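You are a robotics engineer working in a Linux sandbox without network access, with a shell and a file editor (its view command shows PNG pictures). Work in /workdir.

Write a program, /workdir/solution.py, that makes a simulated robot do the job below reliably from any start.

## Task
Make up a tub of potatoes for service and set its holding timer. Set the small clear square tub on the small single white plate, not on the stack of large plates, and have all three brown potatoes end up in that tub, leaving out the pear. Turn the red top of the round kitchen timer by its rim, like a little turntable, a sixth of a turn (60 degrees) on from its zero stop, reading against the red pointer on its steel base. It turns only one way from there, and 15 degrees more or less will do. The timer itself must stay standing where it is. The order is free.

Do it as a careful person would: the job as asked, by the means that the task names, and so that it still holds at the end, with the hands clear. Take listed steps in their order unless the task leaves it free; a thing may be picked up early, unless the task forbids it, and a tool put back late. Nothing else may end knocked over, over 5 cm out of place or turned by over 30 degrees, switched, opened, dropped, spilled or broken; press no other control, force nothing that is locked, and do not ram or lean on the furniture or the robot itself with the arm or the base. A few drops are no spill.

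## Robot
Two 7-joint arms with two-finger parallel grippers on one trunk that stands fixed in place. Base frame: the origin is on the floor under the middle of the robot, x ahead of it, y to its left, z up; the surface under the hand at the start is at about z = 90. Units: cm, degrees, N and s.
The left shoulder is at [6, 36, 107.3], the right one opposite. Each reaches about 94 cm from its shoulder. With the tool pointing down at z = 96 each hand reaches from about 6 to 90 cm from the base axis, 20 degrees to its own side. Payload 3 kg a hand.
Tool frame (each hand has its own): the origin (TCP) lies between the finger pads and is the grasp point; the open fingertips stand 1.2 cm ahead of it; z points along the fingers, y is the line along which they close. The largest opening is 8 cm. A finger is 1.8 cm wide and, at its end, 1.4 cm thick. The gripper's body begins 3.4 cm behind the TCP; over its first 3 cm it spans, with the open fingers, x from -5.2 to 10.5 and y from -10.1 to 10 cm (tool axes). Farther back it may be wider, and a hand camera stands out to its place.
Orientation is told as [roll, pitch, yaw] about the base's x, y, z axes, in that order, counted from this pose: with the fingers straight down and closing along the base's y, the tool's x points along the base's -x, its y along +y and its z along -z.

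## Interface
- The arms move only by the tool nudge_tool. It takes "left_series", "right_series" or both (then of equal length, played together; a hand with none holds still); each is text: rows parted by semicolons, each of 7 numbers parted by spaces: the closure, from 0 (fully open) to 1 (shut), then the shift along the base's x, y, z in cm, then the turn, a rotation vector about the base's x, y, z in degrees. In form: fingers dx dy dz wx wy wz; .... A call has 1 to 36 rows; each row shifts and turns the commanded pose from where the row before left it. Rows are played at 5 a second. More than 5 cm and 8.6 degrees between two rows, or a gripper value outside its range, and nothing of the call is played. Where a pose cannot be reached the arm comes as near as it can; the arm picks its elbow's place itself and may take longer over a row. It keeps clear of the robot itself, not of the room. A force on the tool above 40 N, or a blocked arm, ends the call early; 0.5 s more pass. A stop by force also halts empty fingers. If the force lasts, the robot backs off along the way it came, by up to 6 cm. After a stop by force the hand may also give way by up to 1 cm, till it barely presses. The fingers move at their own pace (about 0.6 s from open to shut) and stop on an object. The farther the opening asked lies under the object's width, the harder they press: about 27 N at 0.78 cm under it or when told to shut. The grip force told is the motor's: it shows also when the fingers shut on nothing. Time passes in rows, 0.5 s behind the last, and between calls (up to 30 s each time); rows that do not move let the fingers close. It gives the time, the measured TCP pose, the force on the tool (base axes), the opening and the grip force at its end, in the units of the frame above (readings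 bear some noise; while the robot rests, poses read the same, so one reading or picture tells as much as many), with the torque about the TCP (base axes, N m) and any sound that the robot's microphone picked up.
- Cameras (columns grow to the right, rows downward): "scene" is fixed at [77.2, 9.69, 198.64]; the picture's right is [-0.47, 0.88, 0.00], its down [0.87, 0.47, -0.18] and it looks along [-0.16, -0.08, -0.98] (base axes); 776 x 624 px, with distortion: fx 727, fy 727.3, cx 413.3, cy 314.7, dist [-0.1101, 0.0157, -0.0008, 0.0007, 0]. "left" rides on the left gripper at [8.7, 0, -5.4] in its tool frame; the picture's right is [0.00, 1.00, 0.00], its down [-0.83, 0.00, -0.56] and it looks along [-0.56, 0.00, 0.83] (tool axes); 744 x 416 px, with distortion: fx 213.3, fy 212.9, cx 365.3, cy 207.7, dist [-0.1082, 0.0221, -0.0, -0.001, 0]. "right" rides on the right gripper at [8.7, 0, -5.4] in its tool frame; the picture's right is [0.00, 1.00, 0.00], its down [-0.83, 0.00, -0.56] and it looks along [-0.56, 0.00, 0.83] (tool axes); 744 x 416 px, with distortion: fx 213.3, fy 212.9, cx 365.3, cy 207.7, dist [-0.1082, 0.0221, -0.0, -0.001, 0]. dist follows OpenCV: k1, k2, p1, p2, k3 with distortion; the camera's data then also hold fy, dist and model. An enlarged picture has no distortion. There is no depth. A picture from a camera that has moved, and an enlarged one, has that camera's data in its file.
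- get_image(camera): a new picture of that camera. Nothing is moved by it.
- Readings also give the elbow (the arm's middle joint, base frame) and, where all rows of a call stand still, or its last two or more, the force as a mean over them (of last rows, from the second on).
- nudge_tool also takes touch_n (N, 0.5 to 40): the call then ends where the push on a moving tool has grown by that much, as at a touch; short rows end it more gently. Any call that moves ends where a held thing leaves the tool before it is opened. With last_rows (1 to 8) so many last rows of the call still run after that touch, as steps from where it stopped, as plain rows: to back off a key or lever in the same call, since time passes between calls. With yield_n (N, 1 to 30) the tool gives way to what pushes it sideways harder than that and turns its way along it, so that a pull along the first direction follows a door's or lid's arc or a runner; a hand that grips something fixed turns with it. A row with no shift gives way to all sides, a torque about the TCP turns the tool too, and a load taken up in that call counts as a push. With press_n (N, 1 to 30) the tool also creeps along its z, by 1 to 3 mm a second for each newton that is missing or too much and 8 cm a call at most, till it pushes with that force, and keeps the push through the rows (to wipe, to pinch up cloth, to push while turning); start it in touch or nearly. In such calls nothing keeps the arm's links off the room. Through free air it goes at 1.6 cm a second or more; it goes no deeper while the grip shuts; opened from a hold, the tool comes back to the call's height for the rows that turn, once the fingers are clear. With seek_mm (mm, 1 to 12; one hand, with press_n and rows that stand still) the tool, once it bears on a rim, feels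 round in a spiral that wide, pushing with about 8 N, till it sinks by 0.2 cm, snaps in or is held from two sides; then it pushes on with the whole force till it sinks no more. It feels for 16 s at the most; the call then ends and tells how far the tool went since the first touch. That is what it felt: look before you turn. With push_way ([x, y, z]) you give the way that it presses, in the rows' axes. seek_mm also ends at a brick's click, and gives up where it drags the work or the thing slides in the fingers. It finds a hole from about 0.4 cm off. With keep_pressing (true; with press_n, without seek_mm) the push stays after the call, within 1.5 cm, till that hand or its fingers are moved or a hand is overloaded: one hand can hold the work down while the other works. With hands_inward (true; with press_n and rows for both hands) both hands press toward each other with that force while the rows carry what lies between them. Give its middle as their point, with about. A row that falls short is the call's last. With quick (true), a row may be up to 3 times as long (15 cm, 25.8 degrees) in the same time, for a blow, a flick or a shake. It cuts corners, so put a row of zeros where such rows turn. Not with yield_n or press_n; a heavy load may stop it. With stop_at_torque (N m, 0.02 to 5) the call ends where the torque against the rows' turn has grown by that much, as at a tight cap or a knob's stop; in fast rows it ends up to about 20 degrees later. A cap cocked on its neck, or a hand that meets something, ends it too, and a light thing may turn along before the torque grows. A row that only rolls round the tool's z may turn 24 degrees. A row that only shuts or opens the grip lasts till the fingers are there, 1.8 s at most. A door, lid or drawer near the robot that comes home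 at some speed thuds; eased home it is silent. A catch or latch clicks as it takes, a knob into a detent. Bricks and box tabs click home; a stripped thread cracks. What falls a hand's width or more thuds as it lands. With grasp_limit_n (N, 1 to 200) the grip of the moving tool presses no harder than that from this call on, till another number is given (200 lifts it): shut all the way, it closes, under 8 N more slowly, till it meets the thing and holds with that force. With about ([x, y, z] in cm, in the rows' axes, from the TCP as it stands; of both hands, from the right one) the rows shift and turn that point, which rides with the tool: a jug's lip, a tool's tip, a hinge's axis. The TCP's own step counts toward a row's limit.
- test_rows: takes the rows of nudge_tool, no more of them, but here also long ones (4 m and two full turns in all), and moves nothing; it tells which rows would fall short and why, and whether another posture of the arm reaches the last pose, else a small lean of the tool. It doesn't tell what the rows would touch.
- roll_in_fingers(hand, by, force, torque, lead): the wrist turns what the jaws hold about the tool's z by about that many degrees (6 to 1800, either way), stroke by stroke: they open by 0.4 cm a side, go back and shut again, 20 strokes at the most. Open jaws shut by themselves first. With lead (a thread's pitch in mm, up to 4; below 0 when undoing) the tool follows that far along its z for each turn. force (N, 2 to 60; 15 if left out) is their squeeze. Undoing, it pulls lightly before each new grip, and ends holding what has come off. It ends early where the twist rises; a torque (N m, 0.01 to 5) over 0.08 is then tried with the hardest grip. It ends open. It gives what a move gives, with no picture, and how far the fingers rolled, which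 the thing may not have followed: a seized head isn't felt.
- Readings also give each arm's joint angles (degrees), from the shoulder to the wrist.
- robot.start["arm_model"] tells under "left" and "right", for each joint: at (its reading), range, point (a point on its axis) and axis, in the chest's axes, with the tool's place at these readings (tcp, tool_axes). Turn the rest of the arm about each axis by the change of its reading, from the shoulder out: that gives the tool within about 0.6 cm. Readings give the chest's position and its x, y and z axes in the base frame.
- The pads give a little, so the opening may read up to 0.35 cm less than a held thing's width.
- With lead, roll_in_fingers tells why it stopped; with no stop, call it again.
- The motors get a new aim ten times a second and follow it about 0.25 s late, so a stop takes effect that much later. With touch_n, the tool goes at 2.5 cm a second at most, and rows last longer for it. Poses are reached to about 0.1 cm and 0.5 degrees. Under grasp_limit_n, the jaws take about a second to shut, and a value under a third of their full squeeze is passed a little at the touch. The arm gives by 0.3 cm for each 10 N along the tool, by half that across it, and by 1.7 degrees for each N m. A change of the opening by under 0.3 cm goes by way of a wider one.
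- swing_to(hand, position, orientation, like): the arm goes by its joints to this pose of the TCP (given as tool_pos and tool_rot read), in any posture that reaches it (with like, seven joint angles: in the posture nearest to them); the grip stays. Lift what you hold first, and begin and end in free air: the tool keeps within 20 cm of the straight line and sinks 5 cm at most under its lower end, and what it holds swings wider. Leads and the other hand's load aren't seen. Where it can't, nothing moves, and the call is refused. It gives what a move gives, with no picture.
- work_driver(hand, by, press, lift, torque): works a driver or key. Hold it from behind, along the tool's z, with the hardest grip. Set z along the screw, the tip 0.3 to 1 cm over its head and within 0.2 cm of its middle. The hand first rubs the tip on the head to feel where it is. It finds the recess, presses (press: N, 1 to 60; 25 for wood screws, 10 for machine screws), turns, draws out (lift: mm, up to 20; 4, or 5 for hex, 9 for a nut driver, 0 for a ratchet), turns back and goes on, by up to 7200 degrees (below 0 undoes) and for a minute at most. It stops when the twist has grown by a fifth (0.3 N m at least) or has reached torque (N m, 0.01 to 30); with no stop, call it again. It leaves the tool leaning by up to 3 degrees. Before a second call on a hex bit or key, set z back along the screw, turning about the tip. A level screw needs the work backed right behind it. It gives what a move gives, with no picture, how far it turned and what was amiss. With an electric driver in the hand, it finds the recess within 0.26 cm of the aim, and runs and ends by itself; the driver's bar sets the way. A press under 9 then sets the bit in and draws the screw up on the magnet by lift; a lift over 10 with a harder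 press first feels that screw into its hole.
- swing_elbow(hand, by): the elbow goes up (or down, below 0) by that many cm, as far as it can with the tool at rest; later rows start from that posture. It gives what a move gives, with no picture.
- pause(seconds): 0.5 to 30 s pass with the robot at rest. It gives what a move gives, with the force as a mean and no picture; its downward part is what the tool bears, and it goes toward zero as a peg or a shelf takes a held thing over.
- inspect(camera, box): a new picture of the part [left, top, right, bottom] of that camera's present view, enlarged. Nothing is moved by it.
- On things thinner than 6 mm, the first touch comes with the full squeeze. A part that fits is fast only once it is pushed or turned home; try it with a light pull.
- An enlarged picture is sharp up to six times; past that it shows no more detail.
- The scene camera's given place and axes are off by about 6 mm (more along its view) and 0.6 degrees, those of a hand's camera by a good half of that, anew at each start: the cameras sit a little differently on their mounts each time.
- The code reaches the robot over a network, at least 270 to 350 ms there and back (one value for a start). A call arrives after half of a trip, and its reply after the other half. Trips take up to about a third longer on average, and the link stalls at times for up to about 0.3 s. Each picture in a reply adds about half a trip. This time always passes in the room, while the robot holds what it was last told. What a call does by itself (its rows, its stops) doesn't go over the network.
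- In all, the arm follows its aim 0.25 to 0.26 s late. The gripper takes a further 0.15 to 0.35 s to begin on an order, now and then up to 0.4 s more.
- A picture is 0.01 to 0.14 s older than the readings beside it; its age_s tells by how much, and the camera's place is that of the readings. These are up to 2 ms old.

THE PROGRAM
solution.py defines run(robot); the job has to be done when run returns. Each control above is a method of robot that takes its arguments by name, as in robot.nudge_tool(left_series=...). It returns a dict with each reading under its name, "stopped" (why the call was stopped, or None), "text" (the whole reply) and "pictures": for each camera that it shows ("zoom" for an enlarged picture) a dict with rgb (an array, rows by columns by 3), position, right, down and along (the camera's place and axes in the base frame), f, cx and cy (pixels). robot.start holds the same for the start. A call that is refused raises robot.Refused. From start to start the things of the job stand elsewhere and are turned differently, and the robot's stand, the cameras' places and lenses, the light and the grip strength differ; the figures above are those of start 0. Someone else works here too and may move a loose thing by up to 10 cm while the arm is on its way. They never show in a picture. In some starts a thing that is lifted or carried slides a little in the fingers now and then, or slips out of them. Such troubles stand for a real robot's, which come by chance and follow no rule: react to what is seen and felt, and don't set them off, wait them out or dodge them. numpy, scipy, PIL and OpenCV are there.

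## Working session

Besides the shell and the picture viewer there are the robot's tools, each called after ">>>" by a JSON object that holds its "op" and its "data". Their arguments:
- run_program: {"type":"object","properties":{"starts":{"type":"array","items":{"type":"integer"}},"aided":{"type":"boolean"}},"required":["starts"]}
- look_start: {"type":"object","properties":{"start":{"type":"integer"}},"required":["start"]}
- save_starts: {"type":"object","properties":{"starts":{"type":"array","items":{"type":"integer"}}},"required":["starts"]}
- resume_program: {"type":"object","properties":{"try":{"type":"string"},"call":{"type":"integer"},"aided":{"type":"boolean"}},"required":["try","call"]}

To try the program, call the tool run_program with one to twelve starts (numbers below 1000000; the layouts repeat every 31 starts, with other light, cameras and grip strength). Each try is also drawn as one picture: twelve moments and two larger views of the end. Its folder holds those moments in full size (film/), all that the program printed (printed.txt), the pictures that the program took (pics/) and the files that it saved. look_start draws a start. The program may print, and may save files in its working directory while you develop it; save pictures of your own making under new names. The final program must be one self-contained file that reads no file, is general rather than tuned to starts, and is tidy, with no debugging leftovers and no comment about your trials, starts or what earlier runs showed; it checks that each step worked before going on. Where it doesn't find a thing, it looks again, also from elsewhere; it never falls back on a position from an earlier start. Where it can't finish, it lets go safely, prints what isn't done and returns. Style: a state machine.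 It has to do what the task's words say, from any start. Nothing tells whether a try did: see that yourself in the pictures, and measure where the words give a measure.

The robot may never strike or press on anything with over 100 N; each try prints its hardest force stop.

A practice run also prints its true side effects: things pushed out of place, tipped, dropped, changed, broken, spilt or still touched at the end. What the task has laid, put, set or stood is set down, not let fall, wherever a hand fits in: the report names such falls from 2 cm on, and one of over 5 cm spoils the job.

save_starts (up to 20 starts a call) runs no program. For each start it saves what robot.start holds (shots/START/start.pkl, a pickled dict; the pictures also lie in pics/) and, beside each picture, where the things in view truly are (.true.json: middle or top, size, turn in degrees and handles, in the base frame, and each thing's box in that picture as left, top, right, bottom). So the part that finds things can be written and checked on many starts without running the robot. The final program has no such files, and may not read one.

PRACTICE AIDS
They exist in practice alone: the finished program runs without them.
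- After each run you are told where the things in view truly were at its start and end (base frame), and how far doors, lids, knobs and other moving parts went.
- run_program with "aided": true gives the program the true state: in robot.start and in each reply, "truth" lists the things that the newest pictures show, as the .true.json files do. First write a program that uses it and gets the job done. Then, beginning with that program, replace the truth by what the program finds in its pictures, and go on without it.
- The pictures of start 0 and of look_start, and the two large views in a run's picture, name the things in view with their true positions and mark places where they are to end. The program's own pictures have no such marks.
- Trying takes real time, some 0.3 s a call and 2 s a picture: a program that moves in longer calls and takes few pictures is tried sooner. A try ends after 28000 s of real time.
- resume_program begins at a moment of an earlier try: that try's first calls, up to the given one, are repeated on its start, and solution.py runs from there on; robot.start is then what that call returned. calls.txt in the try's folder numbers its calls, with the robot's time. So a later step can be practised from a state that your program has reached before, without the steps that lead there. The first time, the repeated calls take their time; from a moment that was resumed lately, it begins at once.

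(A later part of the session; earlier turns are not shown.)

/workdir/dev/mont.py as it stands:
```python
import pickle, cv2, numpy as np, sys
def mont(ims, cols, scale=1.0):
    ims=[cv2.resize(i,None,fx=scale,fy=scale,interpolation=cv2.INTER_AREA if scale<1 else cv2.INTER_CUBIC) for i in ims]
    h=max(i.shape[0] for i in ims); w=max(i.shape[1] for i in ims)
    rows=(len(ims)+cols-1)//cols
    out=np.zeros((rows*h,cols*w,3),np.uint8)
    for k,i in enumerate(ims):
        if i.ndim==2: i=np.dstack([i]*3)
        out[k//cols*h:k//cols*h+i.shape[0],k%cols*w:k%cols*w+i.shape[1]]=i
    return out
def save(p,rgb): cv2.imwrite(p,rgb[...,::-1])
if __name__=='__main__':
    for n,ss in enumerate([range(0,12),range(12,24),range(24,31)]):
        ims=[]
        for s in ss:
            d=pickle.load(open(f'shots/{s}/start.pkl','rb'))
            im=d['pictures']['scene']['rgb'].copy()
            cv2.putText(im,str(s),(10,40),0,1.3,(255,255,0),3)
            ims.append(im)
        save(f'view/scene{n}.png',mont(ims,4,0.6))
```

View /workdir/view/hand.png

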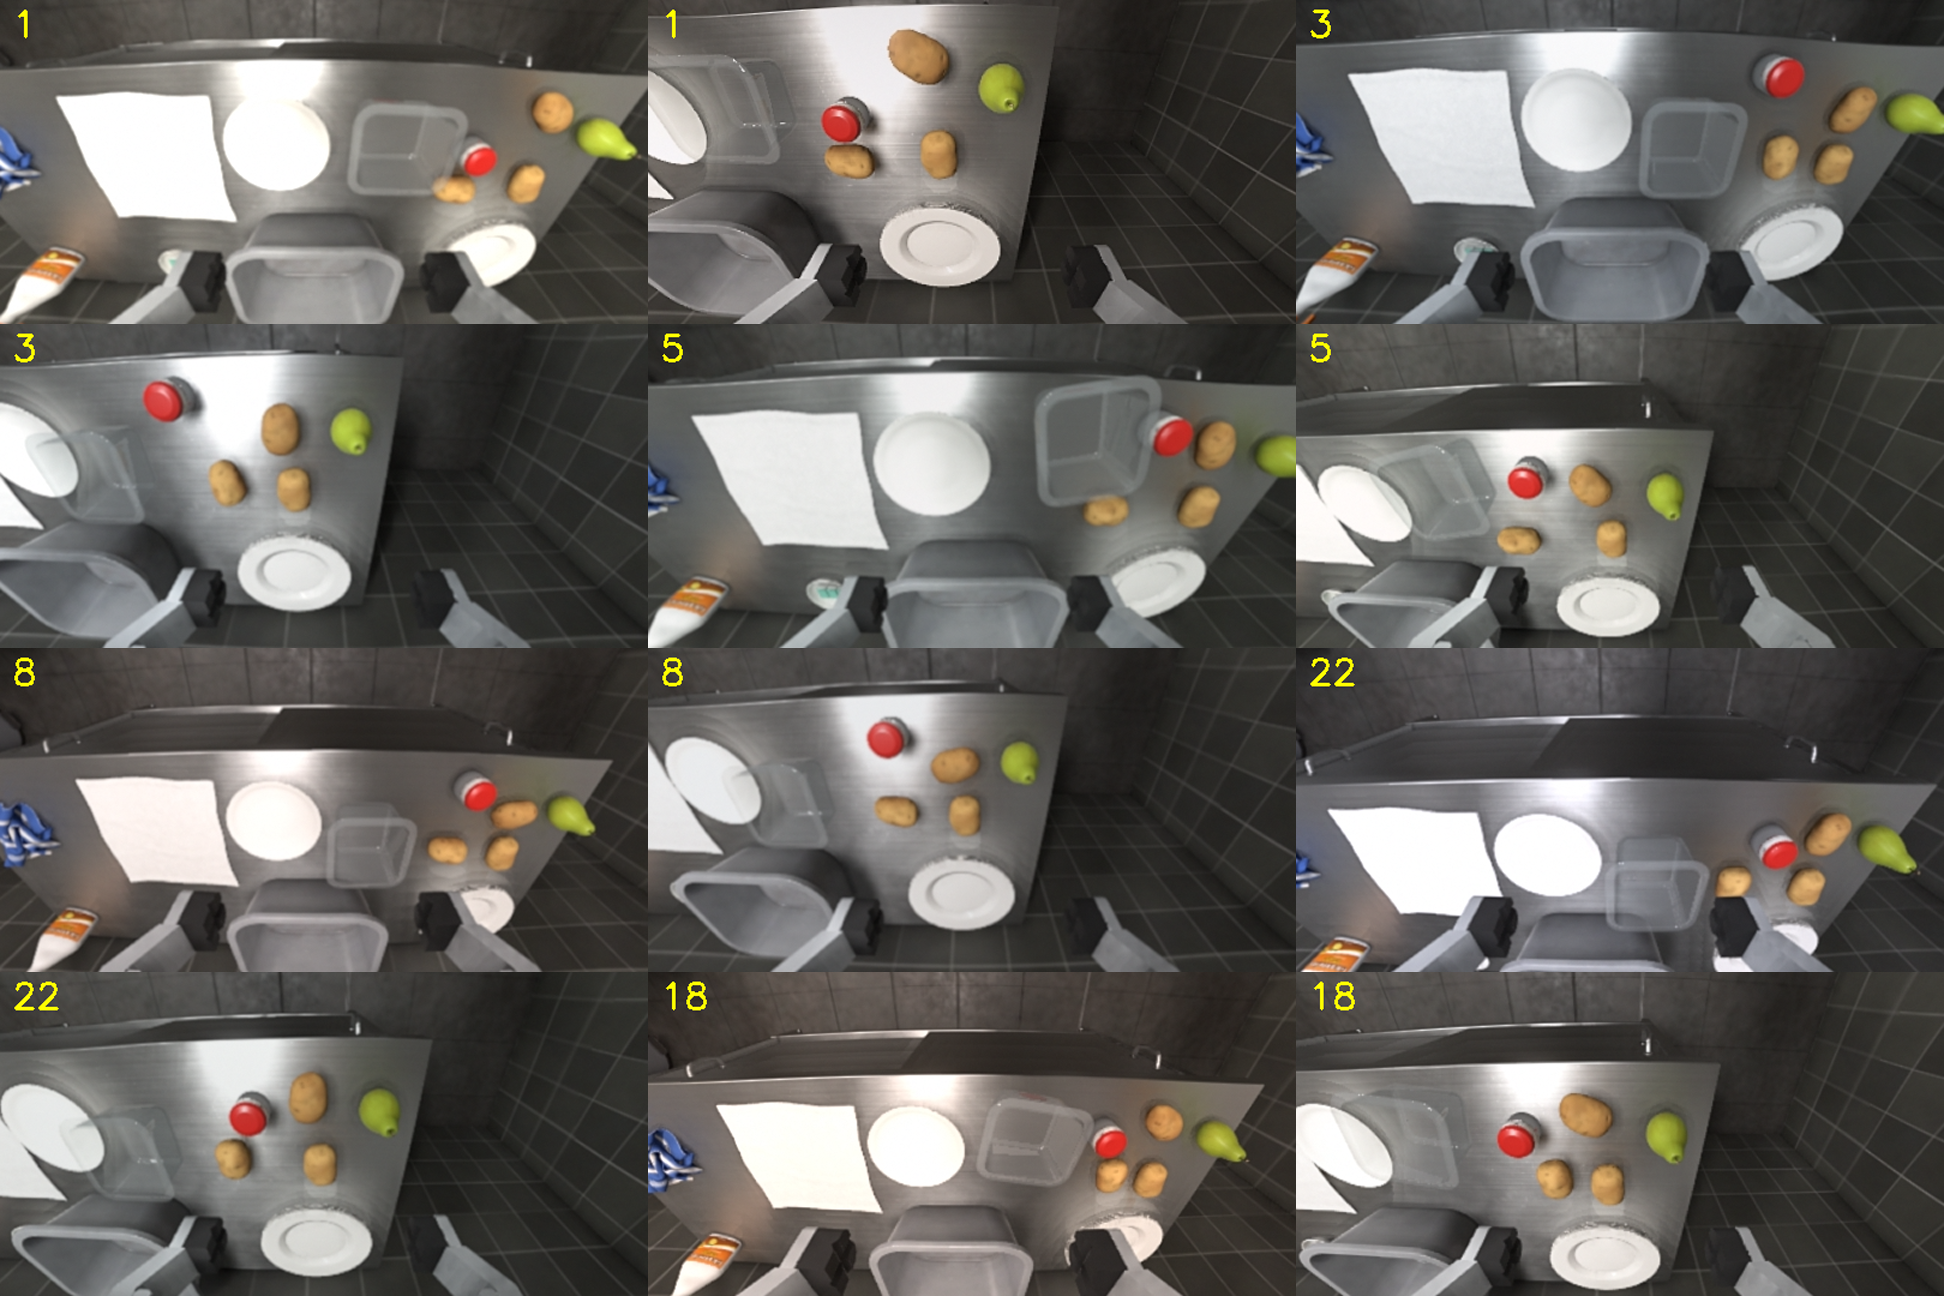

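```bash
cd /workdir; cat > dev/base.py <<'E'
import pickle
import numpy as np, cv2
from scipy.spatial.transform import Rotation as Rot
R0=np.diag([-1.,1.,-1.])
def rotm(rpy): return Rot.from_euler('xyz',rpy,degrees=True).as_matrix()@R0
def project(pic,P):
    d=np.atleast_2d(P)-pic['position']
    z=d@pic['along']; x=d@pic['right']/z; y=d@pic['down']/z
    k=pic.get('dist')
    if k is not None:
        r2=x*x+y*y; g=1+k[0]*r2+k[1]*r2*r2+k[4]*r2**3
        x,y=x*g+2*k[2]*x*y+k[3]*(r2+2*x*x), y*g+k[2]*(r2+2*y*y)+2*k[3]*x*y
    return np.c_[pic['f']*x+pic['cx'],pic.get('fy',pic['f'])*y+pic['cy']]
class Bot:
    def __init__(s,robot):
        s.r=robot; s.st=dict(robot.start); s.g={'left':0.,'right':0.}; s.n=0
        s.truth={}
        s.upd(robot.start)
    def upd(s,rep):
        s.st.update(rep); s.last=rep
        return rep
    def pos(s,h): return np.array(s.st[h+'_tool_pos'])
    def R(s,h): return rotm(s.st[h+'_tool_rot'])
    def rows(s,h,p,rpy,step=3.,astep=7.):
        d=np.array(p)-s.pos(h); w=Rot.from_matrix(rotm(rpy)@s.R(h).T).as_rotvec(degrees=True)
        n=int(max(1,np.ceil(np.linalg.norm(d)/step),np.ceil(np.linalg.norm(w)/astep)))
        return [[s.g[h],*(d/n),*(w/n)]]*n
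    def play(s,h,rows,**kw):
        for i in range(0,len(rows),36):
            rep=s.upd(s.r.nudge_tool(**{h+'_series':';'.join(' '.join('%.4f'%v for v in r) for r in rows[i:i+36])},**kw))
            if rep['stopped']: print('STOP',rep['stopped']); break
        return rep
    def move(s,h,p,rpy,step=3.,astep=7.,**kw):
        rep=s.play(h,s.rows(h,p,rpy,step,astep),**kw)
        s.show(h); return rep
    def show(s,h): print('t',s.st['time'],h,s.st[h+'_tool_pos'],s.st[h+'_tool_rot'],'F',s.st[h+'_force'],'T',s.st[h+'_wrist_torque'],'w',s.st[h+'_gripper_width'],s.st[h+'_gripper_force'],'q',s.st[h+'_joint angles'])
    def grip(s,h,g,**kw):
        s.g[h]=g; rep=s.play(h,[[g,0,0,0,0,0,0]]*3,**kw); s.show(h); return rep
    def img(s,c,name=None):
        rep=s.upd(s.r.get_image(camera=c)); pic=rep['pictures'][c]
        if name: pickle.dump(pic,open(name+'.pkl','wb'))
        return pic
    def zoom(s,c,pic,P,half,name=None):
        u=project(pic,P)[0]
        H,W=pic['rgb'].shape[:2]
        box=[int(max(0,u[0]-half)),int(max(0,u[1]-half)),int(min(W,u[0]+half)),int(min(H,u[1]+half))]
        rep=s.upd(s.r.inspect(camera=c,box=box)); z=rep['pictures']['zoom']
        if name: pickle.dump(z,open(name+'.pkl','wb'))
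        return z
    def find(s,name): return [t for t in s.r.start['truth'] if t['name']==name]
E
cat > dev/e1.py <<'E'
def run(robot):
    b=Bot(robot)
    print(type(robot.start['truth']), robot.start['truth'])
    tub=np.array([67.3,-3.1,100]); dial=np.array([57.3,12,95])
    rep=b.move('right',[66,-3,114],[0,0,0])
    print(rep['text']); print(rep.keys(), rep['pictures'].keys())
    p=b.img('right','r1')
    z=b.zoom('right',p,tub-[0,0,3],130,'r1z'); print({k:(v if k!='rgb' else v.shape) for k,v in z.items()})
    print(b.last['text'])
    b.move('right',[60,-25,125],[0,0,0])
    b.move('left',[60,12,106],[0,0,0])
    p=b.img('left','l1')
    b.zoom('left',p,dial,60,'l1z')
    b.move('left',[55,12,102],[0,0,0])
    p=b.img('left','l2')
    b.zoom('left',p,dial,70,'l2z')
    b.move('right',[58,-15,112],[0,0,60])
    p=b.img('right','r2')
    b.zoom('right',p,b.pos('left')+[0,0,3],90,'r2z')
    p=b.img('scene','s1')
    b.zoom('scene',p,[69,-26,91],90,'s1z')
    r=robot.test_rows(left_series='0 15 -35 5 0 0 0; 0 4 -8 0 0 0 0')
    print(r['text'], r.keys())
E
cat dev/base.py dev/e1.py > solution.py
```

```text
(no output)
```

>>> {"op": "run_program", "data": {"starts": [0], "aided": true}}

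```text
start 0: the program ran to its end; ended at 18 s after 16 calls; force stops 0; side effects: none; picture: runs/003_start0/film.png
truly, at the start (base frame, cm): clear tub middle [67.3, -3.1, 95.0], turned -1.0 degrees; side plate middle [69.0, -26.0, 91.0], turned 180.0 degrees; potato middle [71.2, 11.8, 92.6], turned -90.0 degrees; potato middle [63.0, 25.0, 92.6], turned 180.0 degrees; potato middle [75.7, 27.7, 92.6], turned -113.0 degrees; dial middle [57.3, 12.0, 94.8], turned to 0.0 degrees (shut 0.0, open 355.0); pear middle [65.0, 37.0, 94.9], turned 180.0 degrees; kitchen timer middle [57.3, 12.0, 91.7], turned 105.0 degrees
truly, at the end (base frame, cm): clear tub middle [67.3, -3.1, 95.0], turned -1.0 degrees; side plate middle [69.0, -26.0, 91.0], turned 180.0 degrees; potato middle [71.2, 11.8, 92.6], turned -90.0 degrees; potato middle [63.0, 25.0, 92.6], turned 180.0 degrees; potato middle [75.7, 27.7, 92.6], turned -113.0 degrees; dial middle [57.3, 12.0, 94.8], turned to 0.0 degrees (shut 0.0, open 355.0); kitchen timer middle [57.3, 12.0, 91.7], turned 105.0 degrees; pear middle [65.0, 37.0, 94.9], turned 180.0 degrees; washing up bowl middle [99.0, -19.0, 97.5], turned -90.0 degrees
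truly, parts that move: dial turns from 0 (shut) to 355 (open) degrees: 0 at the start, 0 to 0 on the way, 0 at the end
.85, -2.8, 114.04] [0.0, 0.0, -0.1] F [0.2, 0.2, 0.7] T [-0.01, -0.07, 0.0] w 8.0 0.1 q [24.1, 24.3, 6.5, 75.0, -2.7, 80.9, 30.5]
time: 2.2
left_tool_pos: [50.14, 30.72, 127.48]
left_tool_rot: [0.0, 0.0, -0.1]
left_force: [-0.1, -0.2, -0.2]
left_wrist_torque: [0.01, -0.02, 0.0]
left_gripper_width: 7.99
left_gripper_force: 0.1
left_joint angles: [0.1, -19.5, 5.4, 109.2, 1.8, 90.2, 5.1]
left_elbow: [3.17, 35.38, 139.71]
right_tool_pos: [65.85, -2.8, 114.04]
right_tool_rot: [0.0, 0.0, -0.1]
right_force: [0.2, 0.2, 0.7]
right_wrist_torque: [-0.01, -0.07, 0.0]
right_gripper_width: 8.0
right_gripper_force: 0.1
right_joint angles: [24.1, 24.3, 6.5, 75.0, -2.7, 80.9, 30.5]
right_elbow: [24.41, -26.7, 132.63]
right joints allow a turn about the tool's z of: [90.0, -250.0]
chest position: [-0.01, -0.02, 107.3]
chest axes: [[1.0, 0.0, 0.0002], [0.0, 1.0, 0.0], [-0.0002, 0.0, 1.0]]
dict_keys(['stopped', 'text', 'time', 'left_tool_pos', 'left_tool_rot', 'left_force', 'left_wrist_torque', 'left_gripper_width', 'left_gripper_force', 'left_joint angles', 'left_elbow', 'right_tool_pos', 'right_tool_rot', 'right_force', 'right_wrist_torque', 'right_gripper_width', 'right_gripper_force', 'right_joint angles', 'right_elbow', "right joints allow a turn about the tool's z of", 'chest position', 'chest axes', 'truth', 'pictures']) dict_keys([])
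{'position': array([ 57.31,  -2.8 , 119.36]), 'right': array([ 9.e-04,  1.e+00, -2.e-04]), 'down': array([ 8.268e-01, -6.000e-04,  5.625e-01]), 'along': array([ 5.625e-01, -7.000e-04, -8.268e-01]), 'f': 311.9, 'cx': 376.8, 'cy': 274.5, 'age_s': 0.039, 'rgb': (417, 744, 3)}
1.46 times; it has an f, cx and cy of its own
t 6.0 right [60.09, -25.17, 124.95] [0.1, 0.0, 0.0] F [0.1, -0.4, -0.2] T [-0.03, 0.0, 0.06] w 8.0 0.1 q [11.8, -1.2, -0.6, 93.7, 0.1, 87.5, 11.3]
t 9.1 left [60.02, 11.83, 106.16] [0.1, 0.1, 0.0] F [0.5, -0.9, 0.0] T [-0.03, -0.05, -0.01] w 7.99 0.0 q [8.2, 8.4, 16.7, 109.7, -2.8, 62.4, 26.0]
t 11.6 left [54.92, 12.3, 101.75] [0.0, -0.1, 0.0] F [0.1, 0.0, -0.5] T [0.01, -0.03, 0.0] w 7.99 0.0 q [8.7, 2.7, 17.3, 123.7, -1.0, 53.7, 26.6]
t 15.4 right [57.98, -14.83, 112.02] [-0.1, 0.0, 60.1] F [0.6, -0.4, 0.4] T [-0.03, 0.0, 0.02] w 8.0 0.0 q [17.4, 0.5, 4.8, 110.6, -0.2, 68.9, -37.8]
left hand would fall short: row 1, 2 (row 1: the arm would meet the other arm; short by 18.0 cm and 0.0 degrees; no clear posture reaches the last pose from here) dict_keys(['stopped', 'text', 'left hand would fall short', 'truth', 'pictures'])
```

```bash
cd /workdir; ls -R runs/003_start0 | head -60; cat runs/003_start0/calls.txt; head -c 1500 runs/003_start0/printed.txt
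```

```text
runs/003_start0:
calls.txt
film
film.png
l1.pkl
l1z.pkl
l2.pkl
l2z.pkl
pics
printed.txt
r1.pkl
r1z.pkl
r2.pkl
r2z.pkl
s1.pkl
s1z.pkl
solution.py

runs/003_start0/film:
00_0s.png
01_0s.png
02_6s.png
03_6s.png
04_6s.png
05_12s.png
06_12s.png
07_17s.png
08_17s.png
09_17s.png
10_18s.png
11_18s.png

runs/003_start0/pics:
000_left.json
000_left.png
000_right.json
000_right.png
000_scene.json
000_scene.png
002_right.json
002_right.png
003_zoom.json
003_zoom.png
007_left.json
007_left.png
008_zoom.json
008_zoom.png
011_left.json
011_left.png
012_zoom.json
012_zoom.png
014_right.json
014_right.png
015_zoom.json
015_zoom.png
016_scene.json
016_scene.png
017_zoom.json
017_zoom.png
1 2.2 s nudge_tool
2 2.6 s get_image
3 3.1 s inspect
4 6.0 s nudge_tool
5 9.1 s nudge_tool
6 9.4 s get_image
7 10.0 s inspect
8 11.6 s nudge_tool
9 11.9 s get_image
10 12.6 s inspect
11 15.4 s nudge_tool
12 15.8 s get_image
13 16.3 s inspect
14 16.8 s get_image
15 17.3 s inspect
16 17.9 s test_rows
<class 'list'> [{'name': 'clear tub', 'centre': [67.3, -3.1, 95.0], 'size': [17.6, 16.2, 10.0], 'yaw': -1.0, 'tilt': 0, 'foot_top_z': [90.0, 100.0]}, {'name': 'side plate', 'centre': [69.0, -26.0, 91.0], 'size': [20.0, 19.7, 2.0], 'yaw': 180.0, 'tilt': 0, 'foot_top_z': [90.0, 92.0]}, {'name': 'potato', 'centre': [71.2, 11.8, 92.6], 'size': [9.1, 6.6, 5.3], 'yaw': -90.0, 'tilt': 0, 'foot_top_z': [90.0, 95.3]}, {'name': 'potato', 'centre': [63.0, 25.0, 92.6], 'size': [9.1, 6.5, 5.3], 'yaw': 180.0, 'tilt': 0, 'foot_top_z': [90.0, 95.3]}, {'name': 'potato', 'centre': [75.7, 27.7, 92.6], 'size': [9.2, 6.4, 5.2], 'yaw': -113.0, 'tilt': 0, 'foot_top_z': [90.0, 95.2]}, {'name': 'dial', 'centre': [57.3, 12.0, 94.8], 'moves': 'turns', 'axis': [0.0, 0.0, -1.0], 'pivot': [57.3, 12.0, 93.9], 'now': 0.0, 'shut_open':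 [0.0, 355.0]}, {'name': 'pear', 'centre': [65.0, 37.0, 94.9], 'size': [6.9, 6.8, 9.7], 'yaw': 180.0, 'tilt': 0, 'foot_top_z': [90.0, 99.7]}, {'name': 'kitchen timer', 'centre': [57.3, 12.0, 91.7], 'size': [6.2, 6.2, 3.4], 'yaw': 105.0, 'tilt': 0, 'foot_top_z': [90.0, 93.4]}]
t 2.2 right [65.85, -2.8, 114.04] [0.0, 0.0, -0.1] F [0.2, 0.2, 0.7] T [-0.01, -0.07, 0.0] w 8.0 0.1 q [24.1, 24.3, 6.5, 75.0, -2.7, 80.9, 30.5]
time: 2.2
left_tool_pos: [50.14, 30.72, 127.48]
left_tool_rot: [0.0, 0.0, -0.1]
left_force: [-0.1, -0.2, -0.2]
left_wrist_torque: [0.01, -0.02, 0.0]
left_gripper_width: 7.99
left_gripper_force: 0.1
left_joint angles: [0.1, -19.5, 5.4, 109.2, 1.8, 90.2, 5.1]
left_e
```

```bash
cd /workdir; cat > dev/mm.py <<'E'
import sys; sys.path.insert(0,'/workdir/dev')
from mont import *
# usage: mm.py out cols scale files...
out,cols,scale=sys.argv[1],int(sys.argv[2]),float(sys.argv[3])
ims=[]
for f in sys.argv[4:]:
    im=cv2.imread(f)[...,::-1].copy()
    cv2.putText(im,f.split('/')[-1][:-4],(5,20),0,0.6,(255,255,0),2)
    ims.append(im)
save(out,mont(ims,cols,scale))
E
cd runs/003_start0/pics; python3 /workdir/dev/mm.py /workdir/view/a.png 2 1 002_right.png 003_zoom.png 008_zoom.png 012_zoom.png 014_right.png 015_zoom.png
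```

```text
(no output)
```

View /workdir/view/a.png

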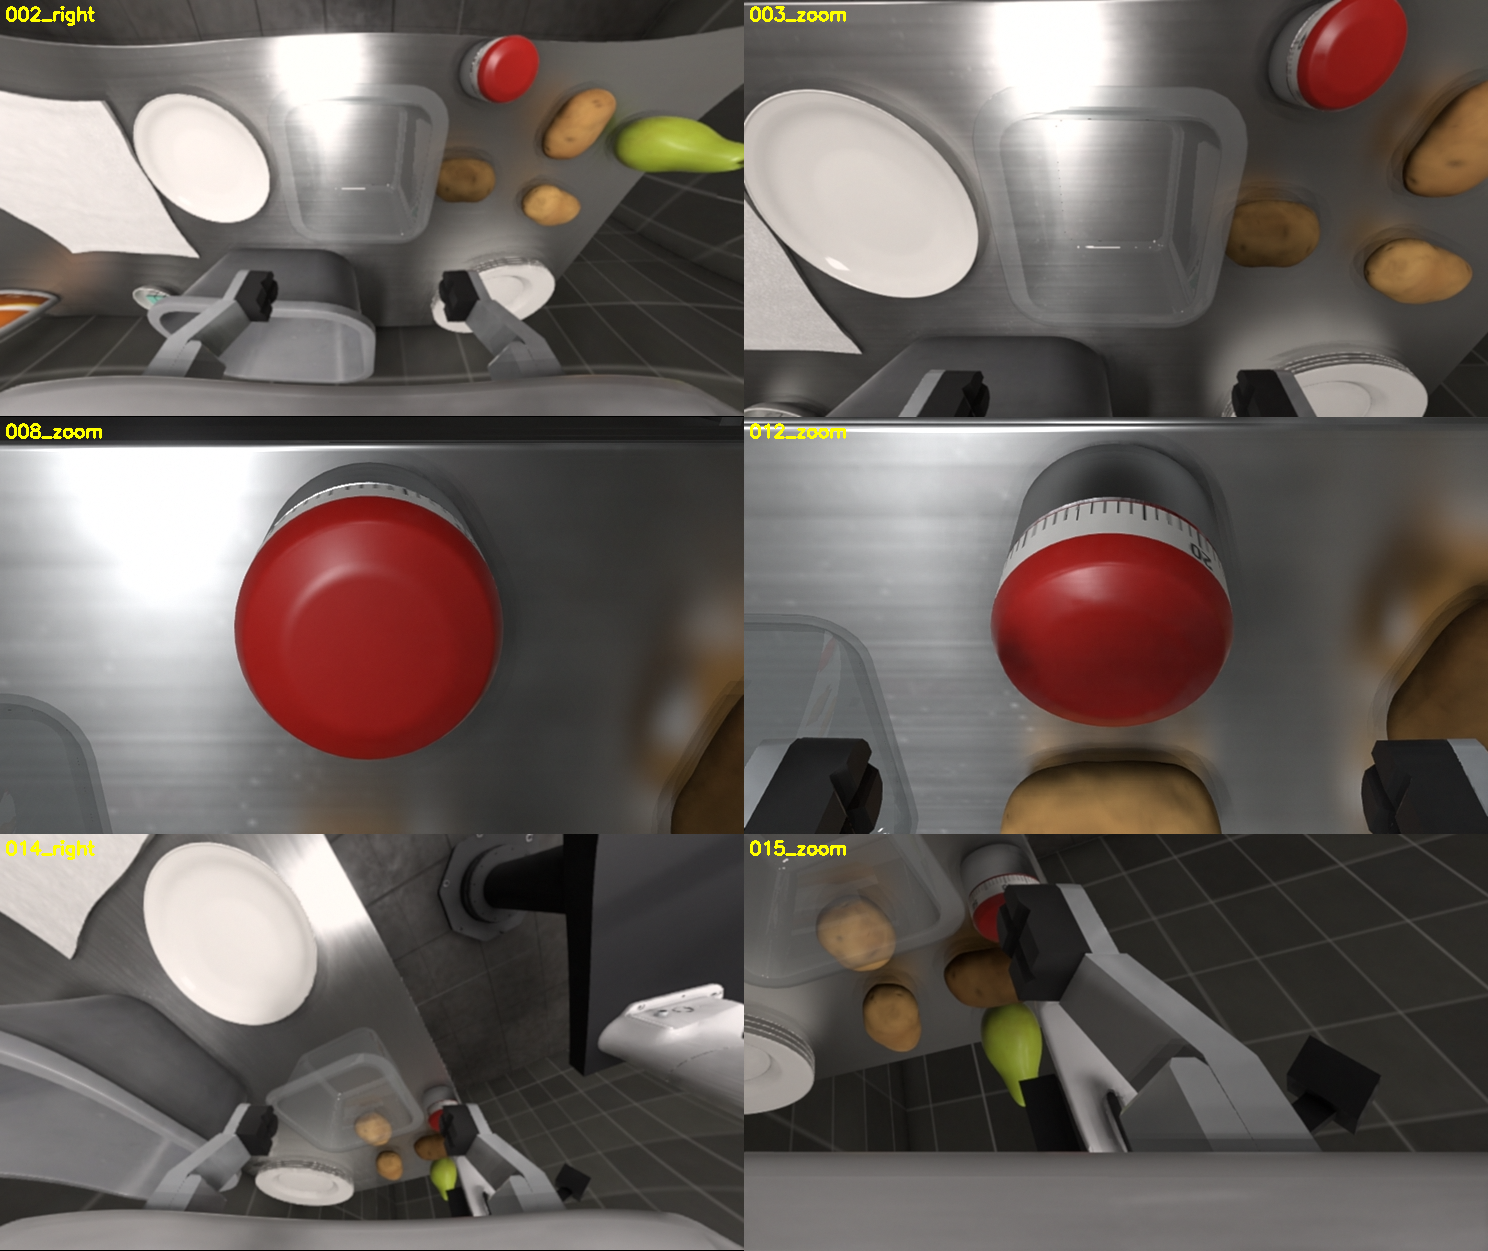

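```bash
cd /workdir; cat > dev/e2.py <<'E'
def run(robot):
    b=Bot(robot)
    tub=np.array([67.3,-3.1,100]); dial=np.array([57.3,12,95])
    # tub: pinch the wall at the right side (y-)
    wall=np.array([67.3,-3.1-7.0,0])
    b.move('right',wall+[0,0,108],[0,0,0])
    b.grip('right',0.4)
    b.move('right',wall+[0,0,98],[0,0,0],step=1.5,touch_n=6)
    b.img('right','t0')
    b.grip('right',1.0)
    p=b.img('right','t1')
    b.move('left',[56,14,112],[0,0,-60])
    p=b.img('left','t2'); b.zoom('left',p,b.pos('right'),60,'t2z')
    b.move('right',b.pos('right')+[0,0,4],[0,0,0],step=1)
    print(b.upd(robot.pause(seconds=1))['text'])
    p=b.img('left','t3'); print([t for t in b.last['truth'] if 'tub' in t['name']])
    b.zoom('left',p,b.pos('right'),60,'t3z')
    b.move('right',[69,-26-7,b.pos('right')[2]],[0,0,0],step=2)
    p=b.img('right','t4'); print([t for t in b.last['truth'] if 'tub' in t['name']])
    b.move('right',[69,-26-7,97.5],[0,0,0],step=0.5,touch_n=3)
    print(b.last['text'])
    p=b.img('right','t5'); print([t for t in b.last['truth'] if 'tub' in t['name']])
    b.grip('right',0.4)
    b.move('right',[69,-26-7,112],[0,0,0])
    p=b.img('right','t6'); print([t for t in b.last['truth'] if 'tub' in t['name']])
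    b.move('right',[60,-33,120],[0,0,0])
    for yaw in [-60,-120,-60,0,60,120,170]:
        c,s=np.cos(np.radians(yaw)),np.sin(np.radians(yaw))
        b.move('left',[dial[0]-3*c,dial[1]-3*s,103],[0,0,yaw])
        p=b.img('left'); b.zoom('left',p,dial-[0,0,1.5],60,'d%d'%yaw)
    b.move('left',[dial[0],dial[1],103],[0,0,30])
    b.move('left',[dial[0],dial[1],95.3],[0,0,30],step=1.5,touch_n=5)
    b.move('left',[dial[0],dial[1],95.3],[0,0,30],step=1.5)
    p=b.img('left','g0')
    b.grip('left',1.0,grasp_limit_n=15)
    p=b.img('left','g1')
    for k in range(6):
        b.play('left',[[1,0,0,0,0,0,-5]]*2); b.show('left')
        p=b.img('left'); print([(t['name'],t['centre'],t.get('yaw'),t.get('now')) for t in b.last['truth'] if t['name'] in('dial','kitchen timer')])
    b.grip('left',0.0)
    b.move('left',[dial[0],dial[1],103],[0,0,-30])
    b.upd(robot.pause(seconds=30))
    p=b.img('left'); print([(t['name'],t['centre'],t.get('yaw'),t.get('now')) for t in b.last['truth'] if t['name'] in('dial','kitchen timer')])
E
cat dev/base.py dev/e2.py > solution.py
```

```text
(no output)
```

>>> {"op": "run_program", "data": {"starts": [0], "aided": true}}

```text
start 0: the program ran to its end; ended at 117 s after 64 calls; force stops 0; side effects: none; picture: runs/004_start0/film.png
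truly, at the start (base frame, cm): clear tub middle [67.3, -3.1, 95.0], turned -1.0 degrees; side plate middle [69.0, -26.0, 91.0], turned 180.0 degrees; potato middle [71.2, 11.8, 92.6], turned -90.0 degrees; potato middle [63.0, 25.0, 92.6], turned 180.0 degrees; potato middle [75.7, 27.7, 92.6], turned -113.0 degrees; dial middle [57.3, 12.0, 94.8], turned to 0.0 degrees (shut 0.0, open 355.0); pear middle [65.0, 37.0, 94.9], turned 180.0 degrees; kitchen timer middle [57.3, 12.0, 91.7], turned 105.0 degrees
truly, at the end (base frame, cm): clear tub middle [68.8, -26.7, 96.2], turned 0.0 degrees; side plate middle [69.0, -26.0, 91.0], turned 180.0 degrees; potato middle [71.2, 11.8, 92.6], turned -90.0 degrees; potato middle [63.0, 25.0, 92.6], turned 180.0 degrees; potato middle [75.7, 27.7, 92.6], turned -113.0 degrees; dial middle [57.2, 12.1, 94.8], turned to 52.7 degrees (shut 0.0, open 355.0); kitchen timer middle [57.2, 12.1, 91.7], turned 101.0 degrees; pear middle [65.0, 37.0, 94.9], turned 180.0 degrees; drying cloth middle [73.9, -53.1, 90.3]
truly, parts that move: dial turns from 0 (shut) to 355 (open) degrees: 0 at the start, 0 to 56.3 on the way, 52.7 at the end; left clean ware counter sliding door slides from 0 (shut) to 590 (open) mm: 0 at the start, 0 to 0 on the way, 0 at the end
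16.9, 118.7]
t 62.3 left [57.31, 11.89, 103.0] [0.3, -0.3, 29.8] F [-0.4, -0.5, 0.5] T [0.03, -0.03, 0.03] w 7.99 0.0 q [96.7, 75.9, -103.0, 111.7, 71.6, 96.3, 12.1]
t 66.2 left [57.34, 11.97, 95.36] [0.0, 0.1, 30.2] F [0.7, -0.2, 0.0] T [0.01, -0.01, -0.02] w 7.99 0.1 q [97.4, 80.0, -96.2, 115.8, 78.3, 91.2, 11.1]
t 67.3 left [57.28, 12.08, 95.38] [0.0, 0.0, 30.2] F [-0.2, 0.6, 0.1] T [0.02, -0.01, 0.01] w 7.99 0.0 q [97.5, 80.0, -96.2, 116.0, 78.2, 91.2, 11.0]
t 70.5 left [57.29, 12.07, 95.39] [0.0, 0.0, 30.2] F [-0.1, 0.0, 0.3] T [0.01, 0.02, 0.01] w 6.12 13.1 q [97.5, 80.0, -96.2, 115.9, 78.2, 91.2, 11.0]
t 72.2 left [57.29, 12.07, 95.38] [0.0, 0.0, 19.9] F [0.0, -0.5, 3.3] T [0.02, -0.01, -0.03] w 6.12 12.7 q [97.6, 78.7, -95.6, 116.0, 77.4, 90.1, 1.0]
[('dial', [57.3, 12.1, 94.8], None, 10.3), ('kitchen timer', [57.3, 12.1, 91.7], 105.0, None)]
t 74.1 left [57.24, 12.12, 95.38] [0.0, 0.0, 9.8] F [0.4, -0.2, 2.9] T [0.0, 0.0, 0.03] w 6.12 12.6 q [97.7, 78.5, -95.6, 116.1, 77.2, 89.9, -9.1]
[('dial', [57.2, 12.1, 94.8], None, 17.9), ('kitchen timer', [57.2, 12.1, 91.7], 103.0, None)]
t 75.9 left [57.25, 12.09, 95.38] [0.0, 0.0, -0.1] F [-1.2, 0.1, 2.5] T [0.0, 0.02, 0.01] w 6.12 12.9 q [97.8, 77.3, -95.0, 116.1, 76.4, 88.8, -18.9]
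[('dial', [57.2, 12.1, 94.8], None, 26.5), ('kitchen timer', [57.2, 12.1, 91.7], 101.0, None)]
t 77.6 left [57.25, 12.08, 95.38] [0.0, 0.0, -10.2] F [0.4, -0.4, 2.3] T [0.01, 0.02, -0.02] w 6.12 12.9 q [97.9, 77.0, -94.9, 116.2, 76.2, 88.6, -28.9]
[('dial', [57.2, 12.1, 94.8], None, 36.4), ('kitchen timer', [57.2, 12.1, 91.7], 101.0, None)]
t 79.4 left [57.25, 12.07, 95.38] [0.0, 0.0, -20.3] F [-0.2, -0.7, 3.1] T [-0.03, -0.01, 0.02] w 6.12 12.7 q [97.9, 76.6, -94.7, 116.2, 75.9, 88.2, -38.9]
[('dial', [57.2, 12.1, 94.8], None, 46.4), ('kitchen timer', [57.2, 12.1, 91.7], 101.0, None)]
t 81.2 left [57.24, 12.07, 95.38] [0.0, 0.0, -30.1] F [0.4, -0.2, 3.2] T [0.01, -0.02, -0.03] w 6.12 13.0 q [98.1, 75.4, -94.1, 116.3, 75.1, 87.1, -48.5]
[('dial', [57.2, 12.1, 94.8], None, 56.3), ('kitchen timer', [57.2, 12.1, 91.7], 101.0, None)]
t 83.6 left [57.24, 12.08, 95.29] [0.0, 0.0, -30.2] F [0.4, -0.5, -0.3] T [-0.01, -0.02, 0.01] w 7.96 0.0 q [98.1, 75.4, -94.0, 116.3, 75.1, 87.0, -48.6]
t 85.0 left [57.3, 12.04, 103.02] [0.2, -0.2, -29.7] F [-0.1, -0.6, 0.0] T [0.03, 0.02, 0.02] w 7.96 0.0 q [97.7, 72.4, -101.5, 112.4, 69.4, 93.3, -46.9]
[('dial', [57.2, 12.1, 94.8], None, 52.8), ('kitchen timer', [57.2, 12.1, 91.7], 101.0, None)]
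```

```bash
cd /workdir; grep -v '^left_\|^right_\|^chest\|^time' runs/004_start0/printed.txt | head -36 | cut -c1-230; cd runs/004_start0; python3 - <<'E'
import sys; sys.path.insert(0,'/workdir/dev')
from mont import *
L=lambda n: pickle.load(open(n+'.pkl','rb'))['rgb']
save('/workdir/view/a.png',mont([L(n) for n in ['t0','t1','t2z','t3z','t4','t6']],2,1))
save('/workdir/view/b.png',mont([L('d%d'%y)[:,150:600] for y in [-120,-60,0,60,120,170]],3,1))
E
```

```text
t 2.4 right [67.03, -9.93, 108.05] [0.0, 0.0, -0.1] F [0.2, 0.3, 0.6] T [-0.02, -0.07, 0.0] w 8.0 0.1 q [19.8, 20.4, 3.9, 89.6, -1.4, 70.1, 24.0]
t 4.2 right [67.01, -9.92, 108.0] [0.0, 0.0, 0.0] F [-0.1, 0.4, 0.2] T [0.0, -0.02, 0.0] w 4.79 0.1 q [19.8, 20.3, 3.9, 89.8, -1.5, 70.0, 24.0]
t 9.2 right [67.55, -10.24, 97.97] [0.0, 0.0, 0.0] F [-0.4, -1.0, -0.9] T [-0.01, -0.01, -0.01] w 4.79 0.0 q [19.5, 25.6, 3.7, 96.8, -1.9, 57.7, 23.9]
t 11.8 right [67.57, -10.14, 98.25] [1.3, -0.1, 0.0] F [-0.6, 1.9, 2.3] T [0.69, 0.03, 0.02] w 0.32 26.9 q [19.0, 25.2, 4.1, 97.2, -0.7, 57.1, 23.1]
t 15.1 left [55.94, 14.23, 111.92] [-0.2, 0.2, -59.9] F [0.4, 0.1, 0.8] T [0.02, -0.05, 0.0] w 7.99 0.1 q [12.0, -2.2, 11.4, 113.9, 0.5, 68.5, -36.7]
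t 17.8 right [67.48, -10.21, 101.89] [-1.2, 0.1, 0.0] F [0.6, 0.4, -3.3] T [-0.18, -0.01, 0.01] w 0.3 27.2 q [20.0, 23.6, 3.6, 93.8, -2.7, 63.3, 24.5]
[{'name': 'clear tub', 'centre': [67.1, -4.1, 98.4], 'size': [17.6, 16.2, 10.0], 'yaw': 0.0, 'tilt': 5, 'foot_top_z': [92.8, 104.1]}]
t 23.9 right [69.05, -32.99, 102.08] [-0.2, 0.0, -0.3] F [-0.1, 0.9, -2.7] T [-0.23, 0.0, 0.01] w 0.3 27.1 q [5.1, 16.8, -2.6, 103.6, 0.7, 59.5, 2.6]
[{'name': 'clear tub', 'centre': [68.7, -26.8, 98.7], 'size': [17.6, 16.2, 10.0], 'yaw': 0.0, 'tilt': 4, 'foot_top_z': [93.1, 104.2]}]
STOP stopped in row 7 (right hand): the force on the tool changed by as much as was asked; the commanded pose now lies on the row's line, as far along as the tool got
t 26.7 right [69.05, -33.01, 99.66] [0.2, 0.1, 0.0] F [-0.3, -1.0, -2.3] T [-0.12, 0.01, -0.03] w 0.3 26.8 q [4.9, 18.4, -2.4, 105.1, 1.1, 56.6, 1.9]
right joints allow a turn about the tool's z of: [120.0, -220.0]
stopped in row 7 (right hand): the force on the tool changed by as much as was asked; the commanded pose now lies on the row's line, as far along as the tool got
[{'name': 'clear tub', 'centre': [68.7, -26.8, 96.3], 'size': [17.6, 16.2, 10.0], 'yaw': 0.0, 'tilt': 3, 'foot_top_z': [90.8, 101.8]}]
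t 29.4 right [69.09, -33.01, 99.68] [0.0, 0.2, 0.0] F [0.1, -1.3, -0.3] T [0.01, 0.02, 0.03] w 4.81 0.0 q [5.0, 18.5, -2.5, 105.0, 0.9, 56.7, 2.1]
t 31.4 right [68.89, -32.95, 112.14] [0.0, 0.0, 0.0] F [0.0, 0.0, -0.2] T [0.02, 0.01, -0.02] w 4.81 0.0 q [5.0, 12.8, -2.4, 94.4, 0.5, 72.8, 2.4]
[{'name': 'clear tub', 'centre': [68.8, -26.7, 96.2], 'size': [17.6, 16.2, 10.0], 'yaw': 0.0, 'tilt': 4, 'foot_top_z': [90.3, 102.0]}]
t 33.5 right [60.15, -33.09, 119.8] [0.0, -0.2, 0.0] F [0.5, -0.2, -0.9] T [0.04, 0.02, 0.0] w 4.81 0.0 q [5.3, -3.9, -2.1, 104.4, -0.2, 79.3, 3.2]
t 35.0 left [55.68, 14.59, 103.04] [-0.2, 0.1, -59.7] F [0.1, -0.1, 0.2] T [0.04, -0.01, 0.01] w 7.99 0.0 q [12.0, 1.5, 11.4, 123.0, -0.2, 55.8, -36.2]
t 38.7 left [58.87, 14.63, 103.02] [0.1, 0.2, -120.2] F [-0.3, 0.2, -0.4] T [0.01, 0.03, 0.01] w 7.99 0.0 q [9.8, 6.2, 12.6, 117.2, -1.9, 56.7, -96.9]
t 42.5 left [55.74, 14.58, 103.02] [0.2, -0.1, -60.0] F [-0.2, -0.1, -0.5] T [0.0, 0.01, 0.01] w 7.99 0.0 q [11.9, 1.3, 11.5, 123.3, -0.5, 55.2, -36.4]
t 46.2 left [54.41, 11.98, 103.03] [-0.2, -0.3, -0.1] F [-0.1, 0.4, 0.1] T [0.01, -0.02, -0.01] w 7.99 0.0 q [14.1, 1.1, 12.4, 123.6, -0.2, 55.0, 26.5]
t 49.9 left [55.74, 9.35, 102.92] [0.1, 0.0, 60.1] F [0.1, 0.1, 0.1] T [-0.01, -0.05, -0.04] w 7.99 0.0 q [16.6, 5.4, 11.8, 118.3, -1.3, 56.5, 89.2]
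t 54.2 left [58.84, 9.57, 103.1] [0.2, 0.4, 120.3] F [1.0, 0.2, 0.1] T [-0.04, 0.03, 0.03] w 7.99 0.2 q [96.7, 40.1, -83.1, 109.9, 43.1, 70.5, 118.7]
t 57.0 left [59.27, 10.2, 103.05] [-0.3, 0.2, 136.6] F [0.0, -0.1, 0.6] T [0.0, -0.02, -0.04] w 7.99 0.1 q [85.9, 98.3, -116.0, 106.1, 91.3, 116.9, 118.7]
t 62.3 left [57.31, 11.89, 103.0] [0.3, -0.3, 29.8] F [-0.4, -0.5, 0.5] T [0.03, -0.03, 0.03] w 7.99 0.0 q [96.7, 75.9, -103.0, 111.7, 71.6, 96.3, 12.1]
t 66.2 left [57.34, 11.97, 95.36] [0.0, 0.1, 30.2] F [0.7, -0.2, 0.0] T [0.01, -0.01, -0.02] w 7.99 0.1 q [97.4, 80.0, -96.2, 115.8, 78.3, 91.2, 11.1]
t 67.3 left [57.28, 12.08, 95.38] [0.0, 0.0, 30.2] F [-0.2, 0.6, 0.1] T [0.02, -0.01, 0.01] w 7.99 0.0 q [97.5, 80.0, -96.2, 116.0, 78.2, 91.2, 11.0]
t 70.5 left [57.29, 12.07, 95.39] [0.0, 0.0, 30.2] F [-0.1, 0.0, 0.3] T [0.01, 0.02, 0.01] w 6.12 13.1 q [97.5, 80.0, -96.2, 115.9, 78.2, 91.2, 11.0]
t 72.2 left [57.29, 12.07, 95.38] [0.0, 0.0, 19.9] F [0.0, -0.5, 3.3] T [0.02, -0.01, -0.03] w 6.12 12.7 q [97.6, 78.7, -95.6, 116.0, 77.4, 90.1, 1.0]
[('dial', [57.3, 12.1, 94.8], None, 10.3), ('kitchen timer', [57.3, 12.1, 91.7], 105.0, None)]
t 74.1 left [57.24, 12.12, 95.38] [0.0, 0.0, 9.8] F [0.4, -0.2, 2.9] T [0.0, 0.0, 0.03] w 6.12 12.6 q [97.7, 78.5, -95.6, 116.1, 77.2, 89.9, -9.1]
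[('dial', [57.2, 12.1, 94.8], None, 17.9), ('kitchen timer', [57.2, 12.1, 91.7], 103.0, None)]
t 75.9 left [57.25, 12.09, 95.38] [0.0, 0.0, -0.1] F [-1.2, 0.1, 2.5] T [0.0, 0.02, 0.01] w 6.12 12.9 q [97.8, 77.3, -95.0, 116.1, 76.4, 88.8, -18.9]
[('dial', [57.2, 12.1, 94.8], None, 26.5), ('kitchen timer', [57.2, 12.1, 91.7], 101.0, None)]
t 77.6 left [57.25, 12.08, 95.38] [0.0, 0.0, -10.2] F [0.4, -0.4, 2.3] T [0.01, 0.02, -0.02] w 6.12 12.9 q [97.9, 77.0, -94.9, 116.2, 76.2, 88.6, -28.9]
```

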